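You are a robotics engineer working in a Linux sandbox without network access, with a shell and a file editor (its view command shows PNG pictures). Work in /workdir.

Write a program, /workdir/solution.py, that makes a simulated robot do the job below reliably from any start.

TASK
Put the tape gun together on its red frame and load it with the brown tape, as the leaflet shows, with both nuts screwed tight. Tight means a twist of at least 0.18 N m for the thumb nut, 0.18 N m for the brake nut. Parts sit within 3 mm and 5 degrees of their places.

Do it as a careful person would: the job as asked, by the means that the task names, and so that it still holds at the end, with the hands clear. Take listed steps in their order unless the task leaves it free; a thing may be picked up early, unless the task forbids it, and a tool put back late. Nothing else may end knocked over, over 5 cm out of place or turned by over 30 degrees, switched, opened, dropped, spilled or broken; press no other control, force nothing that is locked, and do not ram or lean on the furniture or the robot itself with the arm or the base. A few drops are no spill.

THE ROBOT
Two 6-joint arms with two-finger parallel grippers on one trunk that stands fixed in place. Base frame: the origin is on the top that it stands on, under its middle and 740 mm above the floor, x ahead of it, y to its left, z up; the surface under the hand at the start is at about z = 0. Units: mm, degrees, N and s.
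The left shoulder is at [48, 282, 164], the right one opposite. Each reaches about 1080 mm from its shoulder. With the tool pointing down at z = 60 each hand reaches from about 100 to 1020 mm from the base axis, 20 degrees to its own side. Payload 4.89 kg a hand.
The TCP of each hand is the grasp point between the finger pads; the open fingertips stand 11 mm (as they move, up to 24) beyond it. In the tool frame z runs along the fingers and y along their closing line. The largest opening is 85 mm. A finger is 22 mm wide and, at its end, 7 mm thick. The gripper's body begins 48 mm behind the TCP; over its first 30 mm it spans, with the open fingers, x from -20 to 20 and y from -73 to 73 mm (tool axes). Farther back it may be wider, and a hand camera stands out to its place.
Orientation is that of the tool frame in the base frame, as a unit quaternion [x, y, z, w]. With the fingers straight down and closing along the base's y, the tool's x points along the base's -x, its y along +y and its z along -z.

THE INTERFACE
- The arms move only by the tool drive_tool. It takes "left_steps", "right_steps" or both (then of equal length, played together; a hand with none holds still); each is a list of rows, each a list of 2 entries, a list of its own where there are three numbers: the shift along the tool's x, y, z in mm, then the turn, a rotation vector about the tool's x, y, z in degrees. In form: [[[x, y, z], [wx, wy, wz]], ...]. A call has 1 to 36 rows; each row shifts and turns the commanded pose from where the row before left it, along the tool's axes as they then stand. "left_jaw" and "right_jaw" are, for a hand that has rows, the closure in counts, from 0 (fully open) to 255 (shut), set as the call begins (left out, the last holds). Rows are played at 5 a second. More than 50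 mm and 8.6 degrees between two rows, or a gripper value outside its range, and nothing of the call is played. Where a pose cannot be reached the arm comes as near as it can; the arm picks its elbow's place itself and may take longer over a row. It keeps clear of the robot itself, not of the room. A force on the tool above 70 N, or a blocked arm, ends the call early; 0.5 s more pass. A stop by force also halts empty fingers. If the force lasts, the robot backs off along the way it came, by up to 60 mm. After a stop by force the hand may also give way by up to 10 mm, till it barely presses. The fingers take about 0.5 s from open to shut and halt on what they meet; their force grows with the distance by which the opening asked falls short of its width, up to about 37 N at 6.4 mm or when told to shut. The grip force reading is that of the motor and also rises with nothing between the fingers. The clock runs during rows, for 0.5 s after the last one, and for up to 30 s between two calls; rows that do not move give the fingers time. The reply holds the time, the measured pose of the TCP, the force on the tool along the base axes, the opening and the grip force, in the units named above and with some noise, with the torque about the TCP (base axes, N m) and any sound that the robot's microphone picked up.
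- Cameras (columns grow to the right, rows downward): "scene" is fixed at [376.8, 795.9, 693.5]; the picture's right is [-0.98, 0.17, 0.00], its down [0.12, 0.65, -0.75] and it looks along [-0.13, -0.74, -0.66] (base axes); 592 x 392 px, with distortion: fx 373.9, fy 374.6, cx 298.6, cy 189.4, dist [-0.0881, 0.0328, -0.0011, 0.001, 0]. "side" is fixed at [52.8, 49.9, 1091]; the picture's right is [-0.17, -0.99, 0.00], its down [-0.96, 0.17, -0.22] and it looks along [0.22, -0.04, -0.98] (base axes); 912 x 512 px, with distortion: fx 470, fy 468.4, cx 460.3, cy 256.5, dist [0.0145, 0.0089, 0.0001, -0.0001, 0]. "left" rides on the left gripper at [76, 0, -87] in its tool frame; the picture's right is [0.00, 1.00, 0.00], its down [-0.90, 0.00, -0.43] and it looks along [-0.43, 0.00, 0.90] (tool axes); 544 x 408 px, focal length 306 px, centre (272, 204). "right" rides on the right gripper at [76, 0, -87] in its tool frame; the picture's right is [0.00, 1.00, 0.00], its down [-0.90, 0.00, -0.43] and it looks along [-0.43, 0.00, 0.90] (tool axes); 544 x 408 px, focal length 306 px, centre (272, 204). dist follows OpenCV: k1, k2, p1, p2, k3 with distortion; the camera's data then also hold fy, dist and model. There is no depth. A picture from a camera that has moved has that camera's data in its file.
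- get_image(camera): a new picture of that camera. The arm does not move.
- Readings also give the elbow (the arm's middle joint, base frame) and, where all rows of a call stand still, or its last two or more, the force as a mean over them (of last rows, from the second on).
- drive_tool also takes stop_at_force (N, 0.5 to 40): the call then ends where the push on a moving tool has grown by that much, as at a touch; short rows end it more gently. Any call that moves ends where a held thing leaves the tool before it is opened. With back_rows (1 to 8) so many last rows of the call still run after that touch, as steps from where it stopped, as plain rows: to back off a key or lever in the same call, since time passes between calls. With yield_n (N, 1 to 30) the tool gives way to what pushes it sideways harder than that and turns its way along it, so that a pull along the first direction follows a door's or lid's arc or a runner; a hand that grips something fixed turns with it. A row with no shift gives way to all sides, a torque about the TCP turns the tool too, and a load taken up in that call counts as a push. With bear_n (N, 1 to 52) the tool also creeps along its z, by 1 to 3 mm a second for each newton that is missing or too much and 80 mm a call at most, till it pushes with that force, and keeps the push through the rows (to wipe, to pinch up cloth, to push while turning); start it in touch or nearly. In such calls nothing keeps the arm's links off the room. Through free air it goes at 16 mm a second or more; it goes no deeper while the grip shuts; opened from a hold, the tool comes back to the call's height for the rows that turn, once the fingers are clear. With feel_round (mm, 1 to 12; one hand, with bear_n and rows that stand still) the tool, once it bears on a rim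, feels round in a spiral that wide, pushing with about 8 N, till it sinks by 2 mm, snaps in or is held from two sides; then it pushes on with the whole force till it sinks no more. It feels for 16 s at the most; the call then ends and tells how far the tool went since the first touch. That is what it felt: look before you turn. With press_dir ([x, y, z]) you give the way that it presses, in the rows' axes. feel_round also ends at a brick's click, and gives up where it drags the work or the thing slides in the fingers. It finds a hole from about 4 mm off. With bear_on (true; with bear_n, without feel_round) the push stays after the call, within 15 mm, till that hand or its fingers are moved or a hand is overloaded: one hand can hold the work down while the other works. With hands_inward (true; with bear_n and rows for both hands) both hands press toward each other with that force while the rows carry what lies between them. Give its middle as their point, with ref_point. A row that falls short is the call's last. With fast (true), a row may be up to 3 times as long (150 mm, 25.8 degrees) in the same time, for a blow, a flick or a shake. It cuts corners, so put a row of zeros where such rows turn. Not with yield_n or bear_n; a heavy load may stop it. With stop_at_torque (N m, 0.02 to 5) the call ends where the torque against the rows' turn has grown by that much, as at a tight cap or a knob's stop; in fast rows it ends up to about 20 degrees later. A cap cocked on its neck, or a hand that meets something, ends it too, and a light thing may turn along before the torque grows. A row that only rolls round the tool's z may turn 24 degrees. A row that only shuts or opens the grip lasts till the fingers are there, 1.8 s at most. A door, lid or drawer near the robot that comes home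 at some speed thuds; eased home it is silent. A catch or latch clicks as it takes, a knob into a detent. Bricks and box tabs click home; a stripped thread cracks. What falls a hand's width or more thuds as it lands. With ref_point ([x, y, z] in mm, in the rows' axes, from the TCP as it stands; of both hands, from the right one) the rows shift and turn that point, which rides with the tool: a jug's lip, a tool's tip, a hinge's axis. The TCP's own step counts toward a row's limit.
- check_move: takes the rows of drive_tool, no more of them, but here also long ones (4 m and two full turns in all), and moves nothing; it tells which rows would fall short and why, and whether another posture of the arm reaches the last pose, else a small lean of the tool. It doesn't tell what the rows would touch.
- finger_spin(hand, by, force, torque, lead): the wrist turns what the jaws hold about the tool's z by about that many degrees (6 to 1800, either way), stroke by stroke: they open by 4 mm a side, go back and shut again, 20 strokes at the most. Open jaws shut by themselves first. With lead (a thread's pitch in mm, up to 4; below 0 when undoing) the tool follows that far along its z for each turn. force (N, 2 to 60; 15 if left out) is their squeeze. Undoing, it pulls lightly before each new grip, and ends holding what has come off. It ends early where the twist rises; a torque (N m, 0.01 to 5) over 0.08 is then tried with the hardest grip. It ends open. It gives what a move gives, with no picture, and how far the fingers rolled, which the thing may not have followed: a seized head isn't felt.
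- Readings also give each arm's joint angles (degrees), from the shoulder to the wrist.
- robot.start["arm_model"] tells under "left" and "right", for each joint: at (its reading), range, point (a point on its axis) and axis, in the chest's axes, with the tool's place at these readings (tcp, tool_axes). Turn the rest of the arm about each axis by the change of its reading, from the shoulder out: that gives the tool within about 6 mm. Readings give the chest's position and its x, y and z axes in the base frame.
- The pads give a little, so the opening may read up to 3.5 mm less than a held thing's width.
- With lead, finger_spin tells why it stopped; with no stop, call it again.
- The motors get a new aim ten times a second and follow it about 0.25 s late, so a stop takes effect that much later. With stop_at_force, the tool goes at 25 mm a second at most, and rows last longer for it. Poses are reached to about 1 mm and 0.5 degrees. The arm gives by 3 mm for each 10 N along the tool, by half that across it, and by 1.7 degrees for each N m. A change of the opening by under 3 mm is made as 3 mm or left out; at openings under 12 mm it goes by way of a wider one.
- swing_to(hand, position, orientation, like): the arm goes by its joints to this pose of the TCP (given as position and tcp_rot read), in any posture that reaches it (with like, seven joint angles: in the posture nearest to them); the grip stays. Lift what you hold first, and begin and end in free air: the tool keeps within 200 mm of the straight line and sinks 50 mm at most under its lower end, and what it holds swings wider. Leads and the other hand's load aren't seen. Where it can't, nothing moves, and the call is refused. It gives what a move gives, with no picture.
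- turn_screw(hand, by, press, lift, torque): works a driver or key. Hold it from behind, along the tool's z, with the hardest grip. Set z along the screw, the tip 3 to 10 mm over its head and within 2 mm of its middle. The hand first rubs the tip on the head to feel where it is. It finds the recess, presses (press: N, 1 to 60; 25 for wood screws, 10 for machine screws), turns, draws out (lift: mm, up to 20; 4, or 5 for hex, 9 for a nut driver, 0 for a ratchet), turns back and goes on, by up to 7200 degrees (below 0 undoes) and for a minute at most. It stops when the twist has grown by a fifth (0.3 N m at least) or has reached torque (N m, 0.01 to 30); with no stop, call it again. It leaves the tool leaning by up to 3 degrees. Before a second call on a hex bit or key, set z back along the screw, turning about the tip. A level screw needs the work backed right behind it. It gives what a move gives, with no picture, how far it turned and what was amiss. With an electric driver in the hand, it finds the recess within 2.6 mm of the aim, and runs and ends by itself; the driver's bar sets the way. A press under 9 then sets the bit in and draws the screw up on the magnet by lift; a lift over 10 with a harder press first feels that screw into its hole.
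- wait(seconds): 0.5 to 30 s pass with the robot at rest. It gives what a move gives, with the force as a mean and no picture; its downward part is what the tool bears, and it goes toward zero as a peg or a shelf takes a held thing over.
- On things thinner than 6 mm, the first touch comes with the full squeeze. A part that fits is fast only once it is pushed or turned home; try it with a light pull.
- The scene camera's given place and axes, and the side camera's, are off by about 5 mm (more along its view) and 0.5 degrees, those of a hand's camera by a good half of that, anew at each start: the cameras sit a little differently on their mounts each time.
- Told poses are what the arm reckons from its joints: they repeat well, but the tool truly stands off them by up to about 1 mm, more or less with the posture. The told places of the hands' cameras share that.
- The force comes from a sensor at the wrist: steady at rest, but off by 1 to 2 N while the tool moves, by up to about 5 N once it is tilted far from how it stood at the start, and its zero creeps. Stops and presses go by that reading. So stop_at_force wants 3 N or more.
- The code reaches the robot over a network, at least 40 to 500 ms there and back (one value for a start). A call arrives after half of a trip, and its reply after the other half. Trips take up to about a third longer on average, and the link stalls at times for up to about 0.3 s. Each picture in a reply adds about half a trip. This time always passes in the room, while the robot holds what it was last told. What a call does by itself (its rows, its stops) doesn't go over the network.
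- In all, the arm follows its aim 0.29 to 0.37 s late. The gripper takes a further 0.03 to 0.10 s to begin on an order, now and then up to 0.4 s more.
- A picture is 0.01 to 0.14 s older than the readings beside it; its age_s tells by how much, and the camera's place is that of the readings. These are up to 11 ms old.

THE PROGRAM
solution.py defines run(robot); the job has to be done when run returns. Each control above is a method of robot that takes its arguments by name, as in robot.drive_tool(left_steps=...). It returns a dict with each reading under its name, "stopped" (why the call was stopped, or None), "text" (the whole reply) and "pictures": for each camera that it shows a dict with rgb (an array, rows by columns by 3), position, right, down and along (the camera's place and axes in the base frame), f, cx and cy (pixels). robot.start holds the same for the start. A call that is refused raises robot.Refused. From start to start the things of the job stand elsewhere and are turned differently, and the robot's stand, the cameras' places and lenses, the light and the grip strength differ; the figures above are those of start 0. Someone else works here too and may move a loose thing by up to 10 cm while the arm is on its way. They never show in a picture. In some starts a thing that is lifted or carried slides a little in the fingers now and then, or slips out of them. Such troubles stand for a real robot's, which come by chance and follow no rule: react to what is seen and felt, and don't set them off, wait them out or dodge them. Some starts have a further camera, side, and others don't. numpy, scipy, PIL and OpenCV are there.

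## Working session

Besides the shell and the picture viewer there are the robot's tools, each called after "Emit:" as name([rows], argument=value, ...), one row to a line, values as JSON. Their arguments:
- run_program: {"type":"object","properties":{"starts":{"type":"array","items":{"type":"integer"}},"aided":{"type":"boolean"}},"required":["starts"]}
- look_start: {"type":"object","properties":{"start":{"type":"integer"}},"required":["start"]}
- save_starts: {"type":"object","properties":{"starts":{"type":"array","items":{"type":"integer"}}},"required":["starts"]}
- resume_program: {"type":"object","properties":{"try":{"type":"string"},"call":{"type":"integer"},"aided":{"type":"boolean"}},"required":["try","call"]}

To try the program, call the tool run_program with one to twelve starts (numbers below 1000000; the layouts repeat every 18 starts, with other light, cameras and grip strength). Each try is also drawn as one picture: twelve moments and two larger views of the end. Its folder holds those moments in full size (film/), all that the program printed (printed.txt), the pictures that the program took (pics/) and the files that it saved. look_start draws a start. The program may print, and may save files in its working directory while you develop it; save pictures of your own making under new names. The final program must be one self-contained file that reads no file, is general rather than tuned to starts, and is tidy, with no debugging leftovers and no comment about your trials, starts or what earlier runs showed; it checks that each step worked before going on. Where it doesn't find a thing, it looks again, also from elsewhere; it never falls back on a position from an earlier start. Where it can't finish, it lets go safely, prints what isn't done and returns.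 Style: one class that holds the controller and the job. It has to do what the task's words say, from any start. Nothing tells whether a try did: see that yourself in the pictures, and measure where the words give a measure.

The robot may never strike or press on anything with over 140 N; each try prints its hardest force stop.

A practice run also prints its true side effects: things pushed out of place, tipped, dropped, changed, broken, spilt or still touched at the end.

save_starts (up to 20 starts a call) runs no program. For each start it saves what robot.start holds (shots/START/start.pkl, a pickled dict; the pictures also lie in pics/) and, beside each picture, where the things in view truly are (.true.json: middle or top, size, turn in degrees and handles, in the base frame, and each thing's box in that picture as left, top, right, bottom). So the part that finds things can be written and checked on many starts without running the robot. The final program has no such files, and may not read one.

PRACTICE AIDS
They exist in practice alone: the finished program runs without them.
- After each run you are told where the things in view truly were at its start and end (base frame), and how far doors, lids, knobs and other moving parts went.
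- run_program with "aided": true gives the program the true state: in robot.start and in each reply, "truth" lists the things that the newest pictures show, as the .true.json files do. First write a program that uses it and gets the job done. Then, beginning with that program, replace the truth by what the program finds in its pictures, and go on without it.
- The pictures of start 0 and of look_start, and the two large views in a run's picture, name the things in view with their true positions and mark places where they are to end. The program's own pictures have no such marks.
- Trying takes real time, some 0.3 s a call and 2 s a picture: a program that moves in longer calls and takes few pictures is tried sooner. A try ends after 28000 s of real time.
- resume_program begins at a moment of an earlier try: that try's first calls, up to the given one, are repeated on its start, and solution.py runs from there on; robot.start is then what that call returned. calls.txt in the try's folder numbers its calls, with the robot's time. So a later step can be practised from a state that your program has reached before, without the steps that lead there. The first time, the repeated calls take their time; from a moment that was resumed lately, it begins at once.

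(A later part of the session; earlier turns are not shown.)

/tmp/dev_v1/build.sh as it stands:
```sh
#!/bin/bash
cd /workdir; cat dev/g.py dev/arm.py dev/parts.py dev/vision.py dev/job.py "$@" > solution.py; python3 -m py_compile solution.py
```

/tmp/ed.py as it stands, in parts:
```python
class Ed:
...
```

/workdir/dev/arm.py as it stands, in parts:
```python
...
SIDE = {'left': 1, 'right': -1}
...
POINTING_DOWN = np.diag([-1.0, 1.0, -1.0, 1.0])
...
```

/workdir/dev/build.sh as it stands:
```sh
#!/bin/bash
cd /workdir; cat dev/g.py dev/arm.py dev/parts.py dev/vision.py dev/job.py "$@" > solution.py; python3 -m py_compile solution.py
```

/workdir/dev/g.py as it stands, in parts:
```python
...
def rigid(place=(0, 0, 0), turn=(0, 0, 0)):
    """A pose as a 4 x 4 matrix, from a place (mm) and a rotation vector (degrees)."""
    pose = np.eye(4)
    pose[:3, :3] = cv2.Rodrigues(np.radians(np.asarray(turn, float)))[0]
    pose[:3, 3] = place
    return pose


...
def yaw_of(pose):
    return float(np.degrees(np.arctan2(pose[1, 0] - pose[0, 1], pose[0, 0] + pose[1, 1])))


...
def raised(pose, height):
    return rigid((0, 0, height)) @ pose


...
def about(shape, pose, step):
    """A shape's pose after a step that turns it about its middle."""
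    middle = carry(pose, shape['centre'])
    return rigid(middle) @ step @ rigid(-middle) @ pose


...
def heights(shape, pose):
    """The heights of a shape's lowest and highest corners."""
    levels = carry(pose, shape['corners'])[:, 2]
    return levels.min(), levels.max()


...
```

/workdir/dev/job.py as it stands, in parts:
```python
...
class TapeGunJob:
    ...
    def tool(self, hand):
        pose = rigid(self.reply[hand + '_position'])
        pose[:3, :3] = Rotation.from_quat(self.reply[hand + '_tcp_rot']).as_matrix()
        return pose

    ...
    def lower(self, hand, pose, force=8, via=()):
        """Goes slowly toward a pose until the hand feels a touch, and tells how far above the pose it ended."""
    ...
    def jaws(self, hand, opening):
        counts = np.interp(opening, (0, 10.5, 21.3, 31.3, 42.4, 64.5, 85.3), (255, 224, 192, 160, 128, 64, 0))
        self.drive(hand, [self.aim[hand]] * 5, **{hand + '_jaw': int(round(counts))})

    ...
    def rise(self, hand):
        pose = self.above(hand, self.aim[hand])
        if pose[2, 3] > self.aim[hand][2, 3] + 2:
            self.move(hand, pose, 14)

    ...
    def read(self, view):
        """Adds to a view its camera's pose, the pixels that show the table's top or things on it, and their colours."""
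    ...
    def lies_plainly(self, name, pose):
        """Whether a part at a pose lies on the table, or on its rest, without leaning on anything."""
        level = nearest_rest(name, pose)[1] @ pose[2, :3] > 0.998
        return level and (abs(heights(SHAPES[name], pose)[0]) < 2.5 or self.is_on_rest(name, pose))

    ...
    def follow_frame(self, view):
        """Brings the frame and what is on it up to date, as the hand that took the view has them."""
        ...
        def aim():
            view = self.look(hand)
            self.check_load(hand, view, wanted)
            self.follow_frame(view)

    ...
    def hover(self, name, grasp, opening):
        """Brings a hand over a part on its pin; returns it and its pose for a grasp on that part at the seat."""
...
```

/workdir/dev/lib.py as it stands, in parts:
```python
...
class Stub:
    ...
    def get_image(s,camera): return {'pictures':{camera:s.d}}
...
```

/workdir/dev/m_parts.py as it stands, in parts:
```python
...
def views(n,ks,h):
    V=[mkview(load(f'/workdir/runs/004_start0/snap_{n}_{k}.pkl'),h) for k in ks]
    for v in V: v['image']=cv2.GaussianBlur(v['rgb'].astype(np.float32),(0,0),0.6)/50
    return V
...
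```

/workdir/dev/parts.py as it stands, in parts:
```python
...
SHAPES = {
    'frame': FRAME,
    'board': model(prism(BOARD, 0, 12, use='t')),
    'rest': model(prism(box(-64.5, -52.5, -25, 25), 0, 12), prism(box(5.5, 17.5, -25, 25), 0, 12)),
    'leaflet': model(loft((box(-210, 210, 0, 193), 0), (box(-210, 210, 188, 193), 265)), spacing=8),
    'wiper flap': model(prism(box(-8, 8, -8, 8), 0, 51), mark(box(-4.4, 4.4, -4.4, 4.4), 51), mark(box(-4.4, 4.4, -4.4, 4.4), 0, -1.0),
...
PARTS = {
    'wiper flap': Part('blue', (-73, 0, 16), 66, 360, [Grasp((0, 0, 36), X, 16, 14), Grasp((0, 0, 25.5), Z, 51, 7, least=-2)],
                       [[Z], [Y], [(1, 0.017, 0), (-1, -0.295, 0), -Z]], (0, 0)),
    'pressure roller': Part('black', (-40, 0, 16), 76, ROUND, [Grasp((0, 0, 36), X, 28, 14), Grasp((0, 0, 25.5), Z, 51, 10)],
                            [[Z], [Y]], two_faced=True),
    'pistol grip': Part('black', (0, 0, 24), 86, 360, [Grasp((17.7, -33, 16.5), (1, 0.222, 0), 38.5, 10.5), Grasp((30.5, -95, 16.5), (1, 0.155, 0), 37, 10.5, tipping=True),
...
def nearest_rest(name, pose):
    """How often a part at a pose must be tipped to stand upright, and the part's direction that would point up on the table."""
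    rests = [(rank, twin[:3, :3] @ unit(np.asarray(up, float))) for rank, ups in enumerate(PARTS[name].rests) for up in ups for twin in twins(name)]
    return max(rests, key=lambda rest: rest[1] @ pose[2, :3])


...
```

```bash
cd /workdir; sed -n 401,700p dev/job.py
```

```text
                self.note(name, pose)
            else:
                self.lost[name] = None

    def calibrate(self, hand, far_views):
        """Finds how a hand's camera sits on its mount, from views of the bare frame from several sides."""
        frame = self.places['frame']
        poses = self.viewpoints(hand, carry(frame, (-10, 30, 45)), 240)
        views = far_views + self.views_from(hand, [poses[round(share * (len(poses) - 1))] for share in np.linspace(0, 1, 5) if poses])

        def scenes(values):
            mount, place = CAMERA_MOUNT @ rigid(values[:3], values[3:6]), frame @ upright(*values[6:10])
            return [(view, FRAME, inverse(rigid(sway) @ view['tool'] @ mount) @ place, [(view['fingers'], inverse(mount))])
                    for view, sway in zip(views, values[10:].reshape(-1, 3))]

        values = 0.0
        for sway in (0.01, 0.01, 0.3, 0.3):
            spread = [3, 3, 4, 0.4, 0.4, 0.4, 5, 5, 0.1, 2] + [sway] * 3 * len(views)
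            values, matched = fit(scenes, spread, (10, 8, 6, 4, 3, 2, 1.5, 1.5), values)
        if matched < 0.4:
            raise RuntimeError(f'the {hand} camera does not show the frame well enough')
        self.mount[hand] = CAMERA_MOUNT @ rigid(values[:3], values[3:6])
        self.places['frame'] = self.places['board'] = frame @ upright(*values[6:10])

    def seat(self, name):
        return self.places['frame'] @ rigid(PARTS[name].seat)

    def is_on_pin(self, name):
        local, part = inverse(self.seat(name)) @ self.places[name], PARTS[name]
        return norm(local[:2, 3]) < 4 and tilt_of(local) < 12 and -6 < local[2, 3] < part.pin - part.seat[2]

    def loose(self):
        return [name for name in PARTS if name in self.places and name not in self.done and not self.is_on_pin(name)]

    def note(self, name, pose):
        self.places[name] = pose
        self.lost.pop(name, None)
        if self.is_on_rest(name, pose):
            self.places['rest'] = raised(pose, -12)

    def lose(self, name):
        self.lost[name] = carry(self.places.pop(name), SHAPES[name]['centre'])

    def move_frame(self, frame):
        shift = frame @ inverse(self.places['frame'])
        self.places.update({name: shift @ self.places[name] for name in ('frame', *self.done)})

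    def study_frame(self):
        """Looks at the frame from three sides and tells whether it lies in its cradle."""
        cradle = self.places['board']
        views = self.views_of(carry(cradle, (-10, 30, 45)), 260, (0.2, 0.5, 0.8))
        starts = [about(FRAME, cradle, rigid(step[:3], step[3:])) for step in self.random.normal(0, (5, 5, 2, 2, 2, 12), (30, 6))]
        fits = [self.refine('frame', views, start, ANYHOW, (10, 8, 10, 8, 6, 4, 3, 2, 1.5)) for start in (self.places['frame'], cradle, *starts)]
        frame, matched = max(fits, key=lambda item: item[1])
        if matched < 0.4:
            raise RuntimeError('the frame does not show')
        seated = tilt_of(frame) < 1.2 and abs(frame[2, 3] - cradle[2, 3]) < 1.8 and shift_of(FRAME, frame, cradle) < FRAME_PLAY + 2
        self.move_frame(upright(*frame[:2, 3], cradle[2, 3], yaw_of(frame)) if seated else frame)
        if seated:
            self.places['board'] = self.places['frame']
        return seated

    def follow_frame(self, view):
        """Brings the frame and what is on it up to date, as the hand that took the view has them."""
        fits = [self.refine('frame', [view], self.places['frame'], IN_CRADLE, reaches) for reaches in ((3, 2, 1.5), (8, 6, 4, 3, 2, 1.5))]
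        frame, matched = max(fits, key=lambda item: item[1])
        if matched < 0.4 or shift_of(FRAME, frame, self.places['board']) > FRAME_PLAY:
            self.barred.append((view['hand'], view['tool']))
            raise self.misfit('the frame does not show where it was')
        self.move_frame(frame)

    def misfit(self, text):
        """A setback that calls for a new look at the frame."""
        self.frame_in_doubt = True
        return RuntimeError(text)

    def sight(self, name, view):
        """Finds a loose part in a close view and tells whether it shows; one view will do for a part that lies plainly or has not moved."""
        known = self.places[name]
        pose, score = self.find(name, [view], known=known)
        if score > FOUND:
            pose = nearest_twin(name, pose, known)
            if shift_of(SHAPES[name], pose, known) < 3 or self.lies_plainly(name, known) and self.lies_plainly(name, pose):
                self.note(name, pose)
                return True
        self.lose(name)
        return False

    def review(self, view, but=None):
        """Checks on the loose parts that a view ought to show well."""
        for name in self.loose():
            shape, pose, clean = SHAPES[name], self.places[name], self.unmasked(view, name)
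            seen_at = inverse(view['camera']) @ pose
            shown, whole = (len(visible_edges(shape, seen_at, view, covers)) for covers in (self.covers(view, name), ()))
            if name != but and norm(seen_at[:3, 3]) < 420 and shown > 0.7 * whole and contrast(clean, shape, pose, COLOURS[name])[1] > 0.6:
                if self.score(name, [clean], pose) < FOUND:
                    self.sight(name, view)

    def find_on_pin(self, name, views):
        """The likeliest pose of a part on its pin in the views, and its score."""
        part = PARTS[name]
        guesses = [self.seat(name) @ upright(0, 0, height, turn) for height in range(0, part.pin - part.seat[2] - 3, 4)
                   for turn in (range(0, 90, 10) if part.repeat == 90 else (0,))]
        return self.best_fit(name, views, sorted(guesses, key=lambda pose: -self.score(name, views, pose))[:3], ON_PIN)

    def study(self, name, pose):
        """Looks closely, from three sides, at where a lost part seems to be, and notes how it lies."""
        self.places[name] = pose
        views = self.views_of(carry(pose, SHAPES[name]['centre']), 230, (0.25, 0.5, 0.75))
        del self.places[name]
        pose, score = self.fathom(name, views)
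        if score > 1.15 * FOUND:
            self.note(name, pose)

    def searches(self):
        """Sets of views in which to look for lost parts: first where they last were, then all over the table."""
        for point in [point for point in self.lost.values() if point is not None]:
            yield self.views_of((*point[:2], 20), 340, (0.3, 0.7))
        for stances in OUTLOOKS:
            yield self.outlooks(stances + self.random.normal(0, (5, 25, 0, 20, 0, 0), stances.shape))

    def search(self, due):
        """Looks for all lost parts; the one that is due next may have dropped onto its pin."""
        for views in self.searches():
            for view in views:
                self.review(view)
            for name in list(self.lost):
                pose, score = self.find(name, views)
                threaded, threaded_score = self.find_on_pin(name, views) if name == due else (None, 0)
                if threaded_score > max(score, FOUND):
                    self.note(name, threaded)
                elif score > 0.7 * FOUND:
                    self.study(name, pose)
            if not self.lost:
                return
        self.lost.clear()

    # ------------------------------------------------------------ choosing a grasp

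    def station_costs(self, hand, poses, openings, name, solid):
        """How awkward it is to work the jaws on a part at each tool pose, coming and going; infinite if it cannot be done.

        The open hand must clear the part itself only if that is `solid`."""
        empty = self.bulk(hand, np.concatenate([retreat(pose) for pose in poses]), openings[0])
        loaded = self.bulk(hand, np.array([raised(pose, height) for pose in poses for height in (0, 12, 26, 55, 100)]), openings[1])
        shut = loaded[2][:, FIRST_WRIST_BALL:]
        gaps = np.min([self.gaps(empty[2][:, FIRST_WRIST_BALL:], () if solid else (name,)), self.gaps(shut, (name,)),
                       12 * (shut[..., 2] - shut[..., 3]).min(1)], 0).reshape(-1, 5).min(1)
        spare = np.minimum(self.room(hand, *empty), self.room(hand, *loaded)).reshape(-1, 5).min(1)
        rolls = np.array([stance_of(self.base[hand], SIDE[hand], pose)[3] for pose in poses])
        barred = [any(other == hand and norm((pose - spot)[:2, 3]) < 25 and apart(pose, spot)[1] < 20
                      for other, spot in self.barred) for pose in poses]
        costs = 3 * np.maximum(10 - gaps, 0) + 0.6 * np.maximum(35 - spare, 0) + 0.05 * np.abs(rolls)
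        return np.where((spare < 0) | (gaps < 0.5) | barred, np.inf, costs)

    def holds(self, name, grasp, flip, pitch, place):
        """The twins of a part as it lies and the grasps on them from which the hand can stand it at a place and rise from it."""
        holds = [(twin, grasp_pose(name, grasp, flip, pitch, self.places[name] @ twin, place)) for twin in twins(name)]
        holds = [(twin, pose) for twin, pose in holds if pose is not None and abs(pitch) <= grasp.pitch]
        if holds:
            balls = hand_balls(grasp.width + RELEASE)
            leaving = np.array([np.c_[carry(pose, balls[:, :3]), balls[:, 3]] for pose in retreat(place @ holds[0][1])])
            return holds if shape_gaps(SHAPES[name], place, leaving).min() > 0.5 else []
        return []

    def plans(self, name, places, pitches):
        """Ways to take a part and stand it at one of the places, which differ only in their turn; the cheapest first."""
        plans = []
        for (order, grasp), flip, pitch in itertools.product(enumerate(PARTS[name].grasps), (1, -1), pitches):
            if grasp.tipping and apart(places[0], self.seat(name))[0] < 5:
                continue
            holds, costs_there = self.holds(name, grasp, flip, pitch, places[0]), {}
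            for hand, margin in itertools.product(SIDE if holds else (), (22, 11)):
                opening = min(grasp.width + margin, 85)
                picks = [self.places[name] @ twin @ pose for twin, pose in holds]
                here = self.station_costs(hand, picks, (opening, grasp.width), name, solid=True)
                for k in np.argsort(here)[:min(3, np.isfinite(here).sum())]:
                    twin, pose = holds[k]
                    key = hand, *np.round(pose[:3, 3])
                    if key not in costs_there:
                        costs_there[key] = self.station_costs(hand, places @ pose, (grasp.width + RELEASE, grasp.width), name, solid=False)
                    slant = max(abs(pitch), 180 - tilt_of(picks[k]))
                    holes_hidden = name == 'pistol grip' and flip < 0
                    cost = here[k] + costs_there[key].min() + 0.6 * slant + 1.8 * (22 - margin) + 30 * order ** 0.5 + 25 * holes_hidden
                    plans.append(Plan(cost, hand, twin @ pose, grasp.width, opening, places[costs_there[key].argmin()] @ inverse(twin)))
        return sorted((plan for plan in plans if np.isfinite(plan.cost)), key=lambda plan: plan.cost)

    def seats(self, name):
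        return self.seat(name) @ np.array([upright(0, 0, 0, turn) for turn in range(0, 360, PARTS[name].repeat)])

    def free_spots(self, name, near, up):
        """For a few spots on the table with much room all round, the poses at which a part can rest there with a direction up."""
        spots = np.array([(x, y, 10, SHAPES[name]['radius']) for x in range(160, 560, 40) for y in range(-320, 321, 40)], float)
        clear = np.min([norm(spots[:, :2] - base, axis=1) - 290 for base in self.base.values()] +
                       [distance - sign * spots[:, axis] - 130 for axis, sign, distance, _ in self.edges], 0) > 0
        gaps = np.min([self.gaps(spots[:, None], (name,))] +
                      [shape_gaps(SHAPES[other], raised(self.seat(other), -PARTS[other].seat[2]), spots) for other in PARTS], 0)
        order = np.argsort(norm(spots[:, :2] - near[:2], axis=1) - 10 * gaps)
        chosen = distinct(SHAPES[name], [rigid((*spots[k, :2], 0)) for k in order if clear[k] and gaps[k] > 5], 4, 70)
        return [spot @ np.array([upright(0, 0, 0, turn) for turn in range(0, 360, 15)]) @ resting(name, up) for spot in chosen]

    def stations(self, name, plan):
        return [raised(pose @ plan.grasp, height) for pose in (self.places[name], plan.place) for height in (110, 0)]

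    def spots(self, name, up):
        """Sets of places on the table for a part with a direction up, each with pitches of the hand to try; upright hands first."""
        spots = self.free_spots(name, self.places[name][:3, 3], up)
        return [(places, pitches) for pitches in ((0,), (-15, 15, -30, 30, -45, 45, -60, 60)) for places in spots]

    def goals(self, name, aside):
        """Where to take a part and with what pitches of the hand: to its seat, else nearer to upright."""
        rank, present_up = nearest_rest(name, self.places[name])
        if not aside:
            yield self.seats(name), (0,)
            yield self.seats(name), (-12, 12, -24, 24)
        for up in [*itertools.chain(*PARTS[name].rests[:rank]), *[present_up] * aside]:
            yield from self.spots(name, up)

    def first_plan(self, name, goals):
        for places, pitches in goals:
            for plan in self.plans(name, places, pitches)[:20]:
                if self.parks(plan.hand, self.stations(name, plan)):
                    return plan
        return None

    def detour(self, name):
        """A plan that only turns or shifts a part on the table, so that it can be taken onward from there."""
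        spots = self.spots(name, nearest_rest(name, self.places[name])[1])
        for places, pitches in (spot for spot in spots if self.first_plan(name, [spot])):
            for place in self.random.permutation(places)[:8]:
                plan = self.first_plan(name, [(place[None], pitches)])
                with self.supposing({**self.places, name: place}):
                    if plan and self.first_plan(name, self.goals(name, aside=False)):
                        return plan
        return None

    def choose(self, name, aside=False):
        return self.first_plan(name, self.goals(name, aside)) or self.detour(name)

    @contextmanager
    def supposing(self, places):
        known, self.places = self.places, places
        try:
            yield
        finally:
            self.places = known

    def obstacle(self, name):
        """A loose part that has to be set aside because it keeps the hands from this one, or this one would touch it or shut it in."""
        seat, others = self.seat(name), [other for other in self.loose() if other != name]
        for other in others:
            points = carry(self.places[other], SHAPES[other]['points'])
            gap = shape_gaps(SHAPES[name], seat, np.c_[points[:, :2], np.tile((seat[2, 3] + 2, 0), (len(points), 1))]).min()
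            if gap < 22 and points[:, 2].max() > seat[2, 3] - 5:
                return other
            if gap < 40:
                with self.supposing({**self.places, name: seat}):
                    plans = self.plans(other, self.seats(other), (0,))
                if (not plans or plans[0].cost > 50) and self.choose(other, aside=True):
                    return other
        if not self.choose(name):
            for other in sorted(others, key=lambda other: apart(self.places[other], self.places[name])[0])[:3]:
                with self.supposing({thing: pose for thing, pose in self.places.items() if thing != other}):
                    if self.choose(name):
                        return other
        return None

    # ------------------------------------------------------------ moving a part

    def approach(self, name, aside):
        """Brings a hand over a part and sees that it is still there; returns the plan for it."""
        for _ in range(4):
            plan, known = self.choose(name, aside), self.places[name]
            if not plan:
                self.barred.clear()
                self.places.pop('rest', None)   # it may have been pushed away
                self.lose(name)
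                raise RuntimeError(f'no hand can get at the {name}')
            hand, pose = plan.hand, known @ plan.grasp
            self.make_room(hand, self.stations(name, plan))
            if self.opening(hand) < 80:
                self.jaws(hand, 85)
            self.travel(hand, raised(self.above(hand, backed(pose)), 24))
            view, before = self.look(hand), dict(self.places)
            if not self.sight(name, view):
                raise RuntimeError(f'the {name} is not where it was')
            self.review(view, but=name)
            if all(shift_of(SHAPES[other], self.places[other], before[other]) < 5 for other in self.loose()):
                return plan
        raise RuntimeError(f'the {name} does not stay in one place')

    def pick_up(self, name, plan):
        hand, pose = plan.hand, self.places[name] @ plan.grasp
        over = raised(backed(pose), self.aim[hand][2, 3] - backed(pose)[2, 3])
        if not self.reachable(hand, [over, *retreat(pose)[2::-1], raised(pose, 60)]):
            self.barred.append((hand, pose))
            raise RuntimeError(f'the hand cannot go down to the {name}')
        self.jaws(hand, plan.opening)
        self.move(hand, over)
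        if self.lower(hand, pose, via=[backed(pose)]) > 2.5:
```

```bash
cd /workdir; sed -n 701,970p dev/job.py; cat dev/log.py dev/drop.py
```

```text
            self.barred.append((hand, pose))
            raise RuntimeError(f'the fingers met something on the way down to the {name}')
        self.jaws(hand, 0)
        if abs(self.opening(hand) - plan.width) > 4:
            self.jaws(hand, self.opening(hand) + RELEASE)
            self.barred.append((hand, pose))
            raise RuntimeError(f'the fingers did not close on the {name} as they should')
        held = inverse(self.tool(hand)) @ self.places.pop(name)
        held[1, 3] = inverse(plan.grasp)[1, 3]
        self.load[hand] = Load(name, held, self.opening(hand), LOAD_MARGIN)
        self.lifted.add(name)
        self.rise(hand)
        self.check_load(hand, self.look(hand), inverse(plan.grasp))

    def check_load(self, hand, view, wanted):
        """Measures how a part sits in the fingers, and objects if that is far from what is wanted."""
        name, held, width, _ = self.load[hand]
        shape, tool, close = SHAPES[name], view['tool'], {**view, 'free': np.ones_like(view['free'])}
        covers = self.covers(view, name)[:1]
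        guesses = [tool @ held, tool @ wanted, *distinct(shape, slides(close, shape, tool @ held, covers), 4, 3)]
        fits = [self.refine(name, [view], tool @ held, AS_GRASPED, (3, 2, 1.5), tool)]
        fits += [self.refine(name, [view], guess, SLID, (4, 3, 2, 1.5), tool) for guess in guesses]
        worth = [matched + edge_scores(close, shape, pose, np.zeros((1, 2)), covers)[0][0] for pose, matched in fits]
        best = np.argmax([value - 0.1 * (k > 0) - 0.01 * shift_of(shape, fits[k][0], tool @ held) for k, value in enumerate(worth)])
        held = nearest_twin(name, inverse(tool) @ fits[best][0], held) if worth[best] > 0.75 else held
        astray = worth[best] <= 0.75 or norm(carry(held - wanted, shape['centre'])) > 10 or apart(held, wanted)[1] > 10
        self.load[hand] = Load(name, held, width, DOUBT_MARGIN if astray else LOAD_MARGIN)
        if astray:
            raise RuntimeError(f'the {name} has slid too far in the fingers')

    def let_go(self, hand):
        self.move(hand, raised(self.tool(hand), 0.8))
        name, held, _, _ = self.load.pop(hand)
        self.places[name] = self.tool(hand) @ held
        self.jaws(hand, self.opening(hand) + RELEASE)
        self.move(hand, backed(self.aim[hand]), 14)
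        self.rise(hand)

    def put_down(self, hand, choices):
        """Stands a hand's load on the table, at the handiest place of the first set that has one."""
        name, held, width, _ = self.load[hand]
        for places in choices:
            poses, balls = places @ inverse(held), hand_balls(width)
            poses = raised(poses, max(0.3 - (carry(poses[0], balls[:, :3])[:, 2] - balls[:, 3]).min(), 0))
            costs = self.station_costs(hand, poses, (width + RELEASE, width), name, solid=False)
            costs += [0.1 * apart(pose, self.tool(hand))[1] for pose in poses]
            pose = poses[costs.argmin()]
            if np.isfinite(costs.min()) and self.parks(hand, [pose, self.above(hand, pose)]):
                self.make_room(hand, [pose, self.above(hand, pose)])
                self.travel(hand, self.above(hand, pose))
                self.lower(hand, raised(pose, -4), force=6)
                return self.let_go(hand)
        raise RuntimeError(f'there is no room to put the {name} down')

    def put_on_pin(self, name, plan):
        """Threads a held part onto its pin as far as it goes, lets go of it and tells how far above its seat that was."""
        hand, part, wanted = plan.hand, PARTS[name], inverse(plan.grasp)
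        travel, local = part.pin - part.seat[2], inverse(self.seat(name)) @ plan.place

        def target():
            return self.seat(name) @ local @ inverse(self.load[hand].pose)

        def aim():
            view = self.look(hand)
            self.check_load(hand, view, wanted)
            self.follow_frame(view)

        self.travel(hand, self.above(hand, target()))
        for nudge in ((0, 0), (0, 0), (1.6, 0), (-1.6, 0)):
            aim()
            over = raised(target(), travel + 8) @ rigid((*nudge, 0))
            self.move(hand, raised(over, self.aim[hand][2, 3] - over[2, 3]))
            self.move(hand, over)
            short = self.lower(hand, raised(over, -travel - 9.5), part.push) - 1.5
            if short < 9.6:
                break
            if short < travel - 10:
                aim()
                height = (inverse(self.seat(name)) @ self.tool(hand) @ self.load[hand].pose)[2, 3]
                if height < travel - 16:
                    break
            self.move(hand, raised(over, 4))
        else:
            raise self.misfit(f'the {name} does not go onto its pin')
        self.let_go(hand)
        return short

    def inspect(self, name, hand):
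        """Looks at a part that was let go on its pin, and tells how far above its seat it shows."""
        self.jaws(hand, 85)
        view = self.look(hand)
        self.follow_frame(view)
        pose, score = self.find_on_pin(name, [view])
        if score < 0.8 * FOUND:
            self.lose(name)
            raise self.misfit(f'the {name} does not show on its pin')
        self.places[name] = pose
        return (inverse(self.seat(name)) @ pose)[2, 3]

    def transfer(self, name, aside):
        """Takes a part to its pin or to a better place on the table, and tells whether it is home."""
        plan = self.approach(name, aside)
        self.pick_up(name, plan)
        if norm((plan.place - self.seat(name))[:2, 3]) > 5:
            self.put_down(plan.hand, [plan.place[None]])
            return False
        felt = self.put_on_pin(name, plan)
        return self.inspect(name, plan.hand) < 3.5 and abs(felt) < 2 and not PARTS[name].lead

    # ------------------------------------------------------------ seating a part

    def go_over(self, name, poses, openings):
        """Brings the handier hand over the handiest of some tool poses for work on a thing; returns that hand and pose."""
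        choices = [(cost + 0.1 * sum(apart(pose, self.tool(hand))), hand, pose) for hand in SIDE
                   for cost, pose in zip(self.station_costs(hand, poses, openings, name, solid=False), poses)]
        cost, hand, pose = min(choices, key=lambda choice: choice[0])
        if not np.isfinite(cost):
            self.barred.clear()
            raise RuntimeError(f'no hand can get at the {name} on the board')
        self.make_room(hand, [raised(pose, 110), pose])
        self.travel(hand, self.above(hand, pose))
        return hand, pose

    def hover(self, name, grasp, opening):
        """Brings a hand over a part on its pin; returns it and its pose for a grasp on that part at the seat."""
        poses = np.concatenate([self.seats(name) @ grasp_pose(name, grasp, flip, 0, np.eye(4), np.eye(4)) for flip in (1, -1)])
        hand, pose = self.go_over(name, poses, (opening, grasp.width))
        local = inverse(self.seat(name)) @ pose
        self.follow_frame(self.look(hand))
        self.jaws(hand, opening)
        pose = self.seat(name) @ local
        self.move(hand, self.above(hand, pose))
        return hand, pose

    def reseat_frame(self):
        """Presses the fingertips on the frame and rubs it back into its cradle, which has to hold it against the nuts' twist."""
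        frame, cradle = self.places['frame'], self.places['board']
        spots = carry(frame, [(-28, 45, 16), (0, 45, 16), (5, 80, 16)] + [(-60, 0, 72)] * ('cheek bar' in self.done))
        poses = np.array([upright(x, y, z + fingertip(0) + 3, yaw) @ POINTING_DOWN for x, y, z in spots for yaw in range(0, 360, 15)])
        hand, pose = self.go_over('frame', poses, (0, 0))
        self.jaws(hand, 0)
        self.move(hand, self.above(hand, pose))
        self.lower(hand, raised(pose, -10), force=4)
        start, tip = self.aim[hand], carry(self.aim[hand], (0, 0, fingertip(0)))
        shift = (carry(cradle @ inverse(frame), tip) - tip) * (1, 1, 0)
        goal = rigid(shift) @ start @ upright(0, 0, 0, yaw_of(frame) - yaw_of(cradle))
        self.drive(hand, straight(start, goal, 2) + [upright(x, y) @ goal for x, y in circle(2.5, corners=12)] + [goal], bear_n=6)
        self.rise(hand)

    def press(self, name):
        """Presses a part down its pin with the fingertips and checks that it is at its seat's height."""
        (x, opening), top = PARTS[name].press, heights(SHAPES[name], np.eye(4))[1]
        hand, pose = self.hover(name, Grasp((x, 0, top), Y, opening, 0), opening)
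        height = self.lower(hand, raised(pose, -8), force=15) - 8
        self.rise(hand)
        if height < -3:
            self.lose(name)
            raise self.misfit(f'the {name} is not on its pin')
        self.places[name] = raised(self.seat(name), height) @ turn_toward(self.seat(name), self.places[name])
        if height > 2.5:
            raise self.misfit(f'the {name} stays {height:.0f} mm above its seat')

    def screw_down(self, name):
        """Turns a nut that sits on its stud until it is tight."""
        part = PARTS[name]
        grasp, height = part.grasps[0]._replace(depth=2.7), (inverse(self.seat(name)) @ self.places[name])[2, 3]
        hand, pose = self.hover(name, grasp, grasp.width + 12)
        if self.lower(hand, raised(pose, np.clip(height, 0, 7))) > 3:
            raise RuntimeError(f'the fingers met something on the way down to the {name}')
        for _ in range(4):
            self.reply = self.robot.finger_spin(hand=hand, by=1800, force=15, torque=TWIST, lead=part.lead)
            self.aim[hand], reason = self.tool(hand), self.reply['stopped']
            if reason:
                break
        self.rise(hand)
        if 'torque asked for' not in (reason or ''):
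            self.inspect(name, hand)
            raise self.misfit(f'the {name} does not tighten')

    def square_flap(self):
        """Sees that the flap stands square on its post; if it does not, a pinch on its blade turns it."""
        name = 'wiper flap'
        for _ in range(4):
            with suppress(RuntimeError, self.robot.Refused):
                views = self.views_of(carry(self.seat(name), BLADE.point), 230, (0.3, 0.7))
                self.follow_frame(views[-1])
                guesses = [self.seat(name) @ upright(0, 0, 0, turn) for turn in (-5, 0, 5)]
                pose = max((self.refine(name, views, guess, ON_POST) for guess in guesses), key=lambda item: item[1])[0]
                if abs(yaw_of(inverse(self.seat(name)) @ pose)) < 3.2:
                    return
                hand, pose = self.hover(name, BLADE, 24)
                if self.lower(hand, pose) < 3:
                    self.jaws(hand, 0)
                    self.jaws(hand, 24)
                self.rise(hand)
        print('The wiper flap may stand a little askew.')

    # ------------------------------------------------------------ the whole

    def free_hands(self):
        """Lifts both hands clear and stands on the table what they still hold."""
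        for hand in SIDE:
            self.rise(hand)
        for hand, (name, held, _, _) in list(self.load.items()):
            pose = self.tool(hand) @ held
            self.put_down(hand, self.free_spots(name, pose[:3, 3], nearest_rest(name, pose)[1]))

    def advance(self, name):
        """Takes the next step toward fitting a part, and tells whether it is fitted."""
        self.free_hands()
        if self.frame_in_doubt and not self.study_frame():
            self.reseat_frame()
            return False
        self.frame_in_doubt = False
        for _ in range(3):
            if name not in self.places:
                self.lost.setdefault(name, None)
            if self.lost:
                self.search(name)
        if name not in self.places:
            raise LookupError(f'the {name} is nowhere to be seen')
        if not self.is_on_pin(name):
            obstacle = self.obstacle(name)
            return self.transfer(obstacle or name, aside=bool(obstacle))
        if PARTS[name].lead:
            self.screw_down(name)
        self.press(name)
        return True

    def install(self, name):
        for _ in range(ATTEMPTS):
            try:
                if self.advance(name):
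                    self.places[name] = self.seat(name) @ turn_toward(self.seat(name), self.places[name])
                    self.done.append(name)
                    self.barred.clear()
                    return
            except (RuntimeError, self.robot.Refused) as setback:
                print(f'Fitting the {name}: {setback}.')
        raise RuntimeError(f'the {name} could not be fitted')

    def withdraw(self):
        for _ in range(3):
            with suppress(RuntimeError, self.robot.Refused):
                self.free_hands()
                for hand in sorted(SIDE, key=lambda hand: self.tool(hand)[2, 3]):
                    if self.tool(hand)[2, 3] < 300:
                        self.travel(hand, tool_poses(self.base[hand], SIDE[hand], HOME)[0])
                return

    def run(self):
        try:
            self.survey()
            for name in PARTS:
                self.install(name)
            self.square_flap()
        except (RuntimeError, LookupError, self.robot.Refused) as trouble:
            print(f'Stopped: {trouble}. Not fitted: {", ".join(name for name in PARTS if name not in self.done)}.')
        self.withdraw()


def run(robot):
    TapeGunJob(robot).run()

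# ---- development wrapper
import pickle as _pk, time as _tm
np.set_printoptions(precision=1,suppress=True,linewidth=200)
_OFF={'wiper flap':(1,-21.8),'pistol grip':(-20.5,54),'cheek bar':(23.5,0),'tape gun frame':(9,-43.3),'leaflet':(0,-96.5)}
_LOG=open('log.txt','w')
def _f(a):
    if isinstance(a,np.ndarray) and a.shape==(4,4): return '<%.1f %.1f %.1f y%.1f t%.1f>'%(*a[:3,3],yaw_of(a) if a[2,2]>-.3 else np.degrees(np.arctan2(-a[0,1],a[1,1])),min(tilt_of(a),180-tilt_of(a)) if a[2,2]<-.3 else tilt_of(a))
    if isinstance(a,dict): return 'view' if 'rgb' in a else '{'+' '.join(f'{k}:{_f(v)}' for k,v in a.items() if k!='stations')+'}'
    if isinstance(a,Plan): return f'Plan({a.cost:.0f} {a.hand} w{a.width} o{a.opening} at{_f(a.place@a.grasp)})'
    if isinstance(a,(list,tuple)): return f'[{len(a)}]' if len(a)>6 or (isinstance(a,list) and len(a)>2) else '('+' '.join(_f(x) for x in a)+')'
    if isinstance(a,(float,np.floating)): return '%.2f'%a
    if isinstance(a,np.ndarray) and a.size>8: return f'arr{a.shape}'
    return str(a)
class _Spy:
    def __init__(s,r): s.r=r; s.start=r.start; s.Refused=r.Refused; s.n=0; s.truth=None; s.t=0
    def __getattr__(s,k):
        def call(**a):
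            q=getattr(s.r,k)(**a); s.n+=1; s.t=q.get('time',s.t)
            if k=='get_image': s.truth=q.get('truth')
            extra=[l for l in q['text'].split('\n') if l.startswith(('heard','stopped','fingers rolled')) or 'short' in l]
            if extra:
                h='left' if 'left_steps' in a or a.get('hand')=='left' else 'right'
                _w(f"   ! {k} {h} {q.get(h+'_position')} F{q.get(h+'_force')} w{q.get(h+'_grip_width')} "+' / '.join(extra).replace("; the commanded pose now lies on the row's line, as far along as the tool got","").replace("the force on the tool changed by as much as was asked","touch")[:200])
            return q
        return call
def _w(t): _LOG.write(f'{_J.robot.n:4d} {_J.robot.t:5.0f} {t}\n'); _LOG.flush()
_depth=[0]
def _wrap(name,pre=False):
    fn=getattr(TapeGunJob,name)
    def g(s,*a,**k):
        head='  '*_depth[0]+name+' '+' '.join(_f(x) for x in a)
        if pre: _w(head+' ...')
        _depth[0]+=1
        try: r=fn(s,*a,**k)
        except Exception as e: _w(head+f' RAISED {e}'); raise
        finally: _depth[0]-=1
        if not pre or r is not None: _w(head+' -> '+_f(r))
        return r
    setattr(TapeGunJob,name,g)
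for _n in ('install','approach','pick_up','put_on_pin','put_down','screw_down','press','search','study','calibrate','inspect','study_frame','reseat_frame','square_flap'): _wrap(_n,True)
for _n in ('choose','lower','find','fathom','detour','move_frame','best_fit','sight','obstacle'): _wrap(_n)
_look=TapeGunJob.look; _cnt=[0]
def _l(s,h):
    v=_look(s,h); _cnt[0]+=1; v['n']=_cnt[0]
    _pk.dump(dict(view={k:v[k] for k in v if k not in('image','edges','colours','free')},places=dict(s.places),load={h:tuple(l) for h,l in s.load.items()},mount=dict(s.mount),edges=s.edges,base=s.base,lost=dict(s.lost),done=list(s.done),lifted=set(s.lifted),truth=s.robot.truth,reply={k:x for k,x in s.reply.items() if k not in('pictures','text','truth')}),open(f'v{_cnt[0]:03d}.pkl','wb'))
    _w('  '*_depth[0]+f'look v{_cnt[0]:03d} {h} {_f(v["tool"])} w{s.opening(h)}'); return v
TapeGunJob.look=_l
_cl=TapeGunJob.check_load
def _c(s,h,v,w):
    a=s.load[h][1]; e=''
    try: return _cl(s,h,v,w)
    except RuntimeError as x: e=str(x); raise
    finally:
        b=s.load[h][1]; c=SHAPES[s.load[h][0]]['centre']
        _w('  '*_depth[0]+f'  in hand {s.load[h][0]}: shift {carry(b,c)-carry(a,c)} turn {turn_of(b@inverse(a))} {e}')
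TapeGunJob.check_load=_c
def run(robot):
    global _J
    _J=TapeGunJob(_Spy(robot)); t=_tm.process_time()
    try: _J.run()
    finally: _w('end'); print('done',len(_J.done),'time',_J.robot.t,'cpu',round(_tm.process_time()-t))

_cal=TapeGunJob.calibrate
def _cc(s,h,v):
    _cal(s,h,v); m=inverse(CAMERA_MOUNT)@s.mount[h]; _w(f'mount {h} {m[:3,3]} {turn_of(m)*10} frame {_f(s.places["frame"])}')
TapeGunJob.calibrate=_cc

# ---- development only: lets go of each part once on its way to the pin
import zlib as _z
_drop={'left':None,'done':set(),'rng':None}
_pop=TapeGunJob.put_on_pin
def _p(s,name,plan):
    if _drop['rng'] is None: _drop['rng']=np.random.default_rng(_z.crc32(str(s.robot.start['left_position']).encode())+_SEED)
    _drop['left']=None if name in _drop['done'] or name not in _WHICH else _drop['rng'].uniform(0,200); _drop['done'].add(name)
    try: return _pop(s,name,plan)
    finally: _drop['left']=None
TapeGunJob.put_on_pin=_p
_drv=TapeGunJob.drive
def _d(s,h,poses,**o):
    if _drop['left'] is not None and h in s.load:
        prev=s.aim[h]
        for k,p in enumerate(poses):
            if heights(SHAPES[s.load[h].name],p@s.load[h].pose)[0]>45 or norm((p-s.seat(s.load[h].name))[:2,3])<70: _drop['left']-=apart(prev,p)[0]
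            prev=p
            if _drop['left']<0:
                _drop['left']=None; l=s.load.pop(h)
                if k: _drv(s,h,poses[:k],**o)
                _w(f'DROP {l.name} from {_f(inverse(s.places["frame"])@s.tool(h)@l.pose)}')
                c=np.interp(l.width+5,(0,10.5,21.3,31.3,42.4,64.5,85.3),(255,224,192,160,128,64,0))
                _drv(s,h,poses[k:k+2],**{h+'_jaw':int(c)}); s.lost[l.name]=s.tool(h)[:3,3]
                raise RuntimeError(f'dropped {l.name}')
    return _drv(s,h,poses,**o)
TapeGunJob.drive=_d
_SEED=0; _WHICH=list(PARTS)
```

```bash
cd /workdir; cat /tmp/ed.py; cat dev/resume.py; ls runs | tail -20; cat > /tmp/e.py <<'EOF'
import sys; sys.path.insert(0,'/tmp')
from ed import Ed
J=Ed('job.py')
J('''    def guesses(self, name, view, ups):''','''    def settled(self, name, pose):
        """The pose to which a part comes when it is let go just above the table."""
        if not self.lies_plainly(name, pose):
            return pose
        up = pose[:3, :3] @ nearest_rest(name, pose)[1]
        level = about(SHAPES[name], pose, rigid(turn=np.degrees(np.cross(up, Z))))
        return raised(level, -heights(SHAPES[name], level)[0])

    def guesses(self, name, view, ups):''')
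J('''        self.places[name] = self.tool(hand) @ held
        self.jaws''','''        self.places[name] = self.settled(name, self.tool(hand) @ held)
        self.jaws''')
J('''        hand, pose = plan.hand, self.places[name] @ plan.grasp
''','''        thin = heights(SHAPES[name], self.places[name])[1] < 6     # then the fingertips have to graze the table
        hand, pose = plan.hand, raised(self.places[name] @ plan.grasp, -1.2 * thin)
''')
J('''        pivot = axes.copy()
''','''        if not views:
            return pose, 0.0
        pivot = axes.copy()
''')
J('''                self.follow_frame(views[-1])
''','''                for view in views:
                    self.follow_frame(view)
''')
J('''(RuntimeError, LookupError, self.robot.Refused)''','''(RuntimeError, LookupError, ValueError, self.robot.Refused)''')
EOF
python3 /tmp/e.py; dev/build.sh dev/log.py; grep -n "square_flap" -A14 runs/021*/log.txt | cut -c1-200 | tail -30
```

```text
class Ed:
    def __init__(s,f): s.f='/workdir/dev/'+f; s.s=open(s.f).read()
    def __call__(s,a,b):
        assert s.s.count(a)==1,(s.s.count(a),a); s.s=s.s.replace(a,b); open(s.f,'w').write(s.s)
"""resume.py RUN VIEW [body-file]: builds solution.py that starts from the state logged at that view."""
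import sys,glob,pickle,base64,subprocess,re
import numpy as np
run,n=sys.argv[1],int(sys.argv[2]); folder=glob.glob(f'/workdir/runs/{run}*')[0]
sys.path.insert(0,'/workdir/dev'); from data import load
d=load(f'{folder}/v{n:03d}.pkl')
def plain(x):
    if isinstance(x,np.ndarray): return f'np.array({x.tolist()})'
    if isinstance(x,dict): return '{'+','.join(f'{k!r}:{plain(v)}' for k,v in x.items())+'}'
    if isinstance(x,(list,tuple)): return ('[%s]' if isinstance(x,list) else '(%s,)')%','.join(map(plain,x))
    return repr(x.item() if hasattr(x,'item') else x)
call=[l.split()[0] for l in open(folder+'/log.txt') if f'look v{n:03d}' in l][0]
body=open(sys.argv[3]).read() if len(sys.argv)>3 else ''
src=f'''
_S={plain({k:d.get(k,{}) for k in ('places','load','mount','edges','done','lost')})}
def _body(J):
    J.survey=lambda: None; inst=J.install; J.install=lambda n: None if n in J.done else inst(n); J.run()
{body}
def run(robot):
    global _J
    spy=_Spy(robot); spy.n={call}; spy.start=dict(robot.wait(seconds=0.5)); spy.start['arm_model']={{h:{{'point':[[60,420*s,0]]}} for h,s in SIDE.items()}}
    _J=J=TapeGunJob(spy); J.base={plain(d['base']) if 'base' in d else 'J.base'}
    J.places,J.mount,J.edges,J.done,J.lost=(_S[k] for k in ('places','mount','edges','done','lost')); J.load={{h:Load(*(*l,8)[:4]) for h,l in _S['load'].items()}}
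    J.lifted=set({list(d.get('lifted',['cheek bar']))})
    _body(J); print('done',len(J.done),'time',spy.t)
'''
open('/tmp/res_tail.py','w').write(src)
subprocess.run(['/workdir/dev/build.sh','dev/log.py','/tmp/res_tail.py'])
print('try',folder.split('/')[-1],'call',call)
017_start43
017_start44
017_start47
017_start48
017_start49
017_start50
017_start51
017_start52
018_start49
018_start50
018_start51
018_start52
019_start53
019_start54
019_start55
019_start56
019_start57
019_start58
020_start52
021_start52
204: 855  2000 square_flap  ...
205- 860  2007   look v037 left <330.1 -18.5 198.7 y-99.8 t15.1> w84.9
206- 864  2015   look v038 left <316.6 -34.2 198.6 y19.9 t15.2> w84.9
207- 864  2015   move_frame <288.5 -107.6 -0.0 y-88.8 t0.0> -> None
```

```bash
cd /workdir; tail -8 runs/021*/log.txt | cut -c1-200; cat runs/021*/printed.txt | tail; tail -5 runs/021*/calls.txt | cut -c1-200; tail -40 runs/019_start53/log.txt | cut -c1-200
```

```text
 851  1992     look v036 left <358.7 -141.0 137.2 y-59.0 t0.1> w52.8
 851  1992     move_frame <288.2 -107.8 -0.0 y-89.2 t0.0> -> None
 854  1999    ! drive_tool left [358.8, -142.1, 118.6] F[0.2, -0.4, 1.4] w14.1 stopped in row 12 (left hand): touch
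 854  1999     lower left <358.7 -141.9 110.0 y-59.2 t0.0> -> 8.65
 855  2000 square_flap  ...
 860  2007   look v037 left <330.1 -18.5 198.7 y-99.8 t15.1> w84.9
 864  2015   look v038 left <316.6 -34.2 198.6 y19.9 t15.2> w84.9
 864  2015   move_frame <288.5 -107.6 -0.0 y-88.8 t0.0> -> None
Fitting the cheek bar: the fingers did not close on the cheek bar as they should.
done 9 time 2022.0
864 2014.8 s wait
865 2014.9 s get_image
866 2015.8 s check_move
867 2020.9 s drive_tool
868 2022.0 s drive_tool
 468  1040     lower left <457.5 -140.7 91.4 y-43.7 t1.2> 8 -> 1.88
 472  1046   put_on_pin brake disc Plan(23 left w32 o54 at<458.4 -141.4 92.7 y-44.1 t0.0>) -> 0.38
 472  1046   inspect brake disc left ...
 475  1050     look v069 left <456.6 -140.2 129.0 y-43.8 t1.3> w85.2
 475  1050     best_fit brake disc (view) [3] (1 1 3 1.50 1.50 4) -> (<458.6 -141.2 68.1 y-89.1 t0.7> 1.48)
 475  1050   inspect brake disc left -> 0.17
 475  1050 install brake nut ...
 475  1050     choose brake nut -> Plan(19 left w36 o58 at<458.4 -141.2 104.9 y-44.0 t0.0>)
 475  1050   obstacle brake nut -> None
 475  1050   approach brake nut False ...
 475  1050     choose brake nut False -> Plan(19 left w36 o58 at<458.4 -141.2 104.9 y-44.0 t0.0>)
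 482  1062     look v070 left <236.5 -298.8 101.4 y-61.2 t0.1> w85.2
 482  1062       find brake nut (view) -> (<235.5 -297.7 0.0 y-3.6 t0.0> 1.34)
 482  1062     sight brake nut view -> True
 482  1062   approach brake nut False -> Plan(19 left w36 o58 at<458.4 -141.2 104.9 y-44.0 t0.0>)
 482  1062   pick_up brake nut Plan(19 left w36 o58 at<458.4 -141.2 104.9 y-44.0 t0.0>) ...
 486  1072     lower left <235.5 -297.7 26.9 y-61.3 t0.0> -> -0.51
 490  1076     look v071 left <235.6 -297.2 49.1 y-61.2 t0.2> w35.6
 490  1076       in hand brake nut: shift [-0.1 -0.  -0. ] turn [-0. -0.  0.] 
 490  1076   put_on_pin brake nut Plan(19 left w36 o58 at<458.4 -141.2 104.9 y-44.0 t0.0>) ...
 494  1084     look v072 left <458.2 -141.7 140.1 y-44.0 t0.2> w35.6
 494  1084       in hand brake nut: shift [ 0.   0.2 -0. ] turn [ 0. -0. -0.] 
 497  1089    ! drive_tool left [458.1, -141.7, 112.0] F[0.0, 0.7, 0.4] w35.6 stopped in row 8 (left hand): touch
 497  1089     lower left <458.0 -141.1 103.3 y-43.7 t0.3> 8 -> 8.69
 500  1094   put_on_pin brake nut Plan(19 left w36 o58 at<458.4 -141.2 104.9 y-44.0 t0.0>) -> 7.19
 500  1094   inspect brake nut left ...
 503  1098     look v073 left <458.2 -141.6 142.2 y-43.5 t0.4> w84.4
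 503  1098     best_fit brake nut (view) [3] (1 1 3 1.50 1.50 4) -> (<458.3 -141.9 85.6 y-89.9 t0.7> 1.55)
 503  1098   inspect brake nut left -> 7.66
 503  1098   screw_down brake nut ...
 507  1101     look v074 left <458.2 -141.5 109.2 y-44.4 t0.2> w84.4
 510  1108     lower left <458.2 -141.6 115.9 y-44.1 t0.0> -> 0.34
 511  1174    ! finger_spin left [458.0, -141.6, 113.0] F[0.3, 0.5, -0.5] w53.6 fingers rolled: 1050.0
 512  1238    ! finger_spin left [458.1, -142.3, 110.5] F[0.3, 0.8, -0.3] w53.6 fingers rolled: 900.0
 513  1274    ! finger_spin left [457.6, -142.5, 110.7] F[0.4, 0.6, 0.0] w52.8 fingers rolled: 226.0 / stopped: the twist at the wrist rose to the torque asked for
 514  1276   press brake nut ...
 518  1278     look v075 left <458.2 -141.7 136.4 y-14.2 t0.2> w52.8
 521  1286    ! drive_tool left [457.5, -142.0, 118.1] F[0.4, 0.9, 1.4] w14.0 stopped in row 12 (left hand): touch
 521  1286     lower left <458.0 -142.0 110.0 y-14.1 t0.0> -> 8.13
 525  1295 end
```

```bash
cd /workdir; cat > /tmp/b.py <<'EOF'
def _body(J):
    for name in ('thumb nut','brake nut'):
        part=PARTS[name]; grasp=part.grasps[0]._replace(depth=2.7)
        for h in SIDE: J.rise(h)
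        hand,pose=J.hover(name,grasp,grasp.width+12)
        J.lower(hand,pose); J.jaws(hand,0)
        zero=[[0,0,0],[0,0,0]]
        for step in [0]+[1.0]*7+[-1.5]*16:
            r=J.robot.drive_tool(**{hand+'_steps':[[[0,0,0],[0,0,step]],zero,zero,zero]}); J.reply=r
            t=J.robot.get_image(camera=hand)['truth']
            if step==0: print(str([x for x in t if name in str(x)][0])[:400])
            y={x['name']:x.get('turn',x.get('yaw')) for x in t}
            print(name,step,'tool %.1f'%yaw_of(J.tool(hand)@POINTING_DOWN),r[hand+'_wrist_torque'],y.get(name),y.get('tape gun frame'))
            if step>0 and abs(r[hand+'_wrist_torque'][2])>0.33: pass
        J.aim[hand]=J.tool(hand); J.jaws(hand,grasp.width+12); J.rise(hand)
EOF
python3 dev/resume.py 019_start53 75 /tmp/b.py; python3 - <<'EOF'
import json,glob
print(open(glob.glob('/workdir/shots/*/pics/*.true.json')[0]).read()[:700])
EOF
```

```text
try 019_start53 call 518
{"time_s": 0.0, "things": [{"name": "wiper flap", "centre": [302.0, 194.0, 26.0], "size": [18.0, 60.0, 51.0], "yaw": -23.0, "tilt": 0, "foot_top_z": [0.0, 51.0], "box": [333, 305, 367, 319]}, {"name": "pressure roller", "centre": [299.0, -77.0, 26.0], "size": [28.0, 28.0, 51.0], "yaw": -105.0, "tilt": 0, "foot_top_z": [0.0, 51.0], "box": [464, 248, 477, 269]}, {"name": "pistol grip", "centre": [431.0, 321.0, 22.0], "size": [62.0, 133.0, 44.0], "yaw": 115.0, "tilt": 0, "foot_top_z": [0.0, 44.0], "box": [239, 261, 307, 311]}, {"name": "cheek bar", "centre": [397.0, 157.0, 14.0], "size": [123.0, 28.0, 4.0], "yaw": -104.0, "tilt": 0, "foot_top_z": [12.0, 16.0], "box": [320, 254, 381, 278]}, {"na
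```

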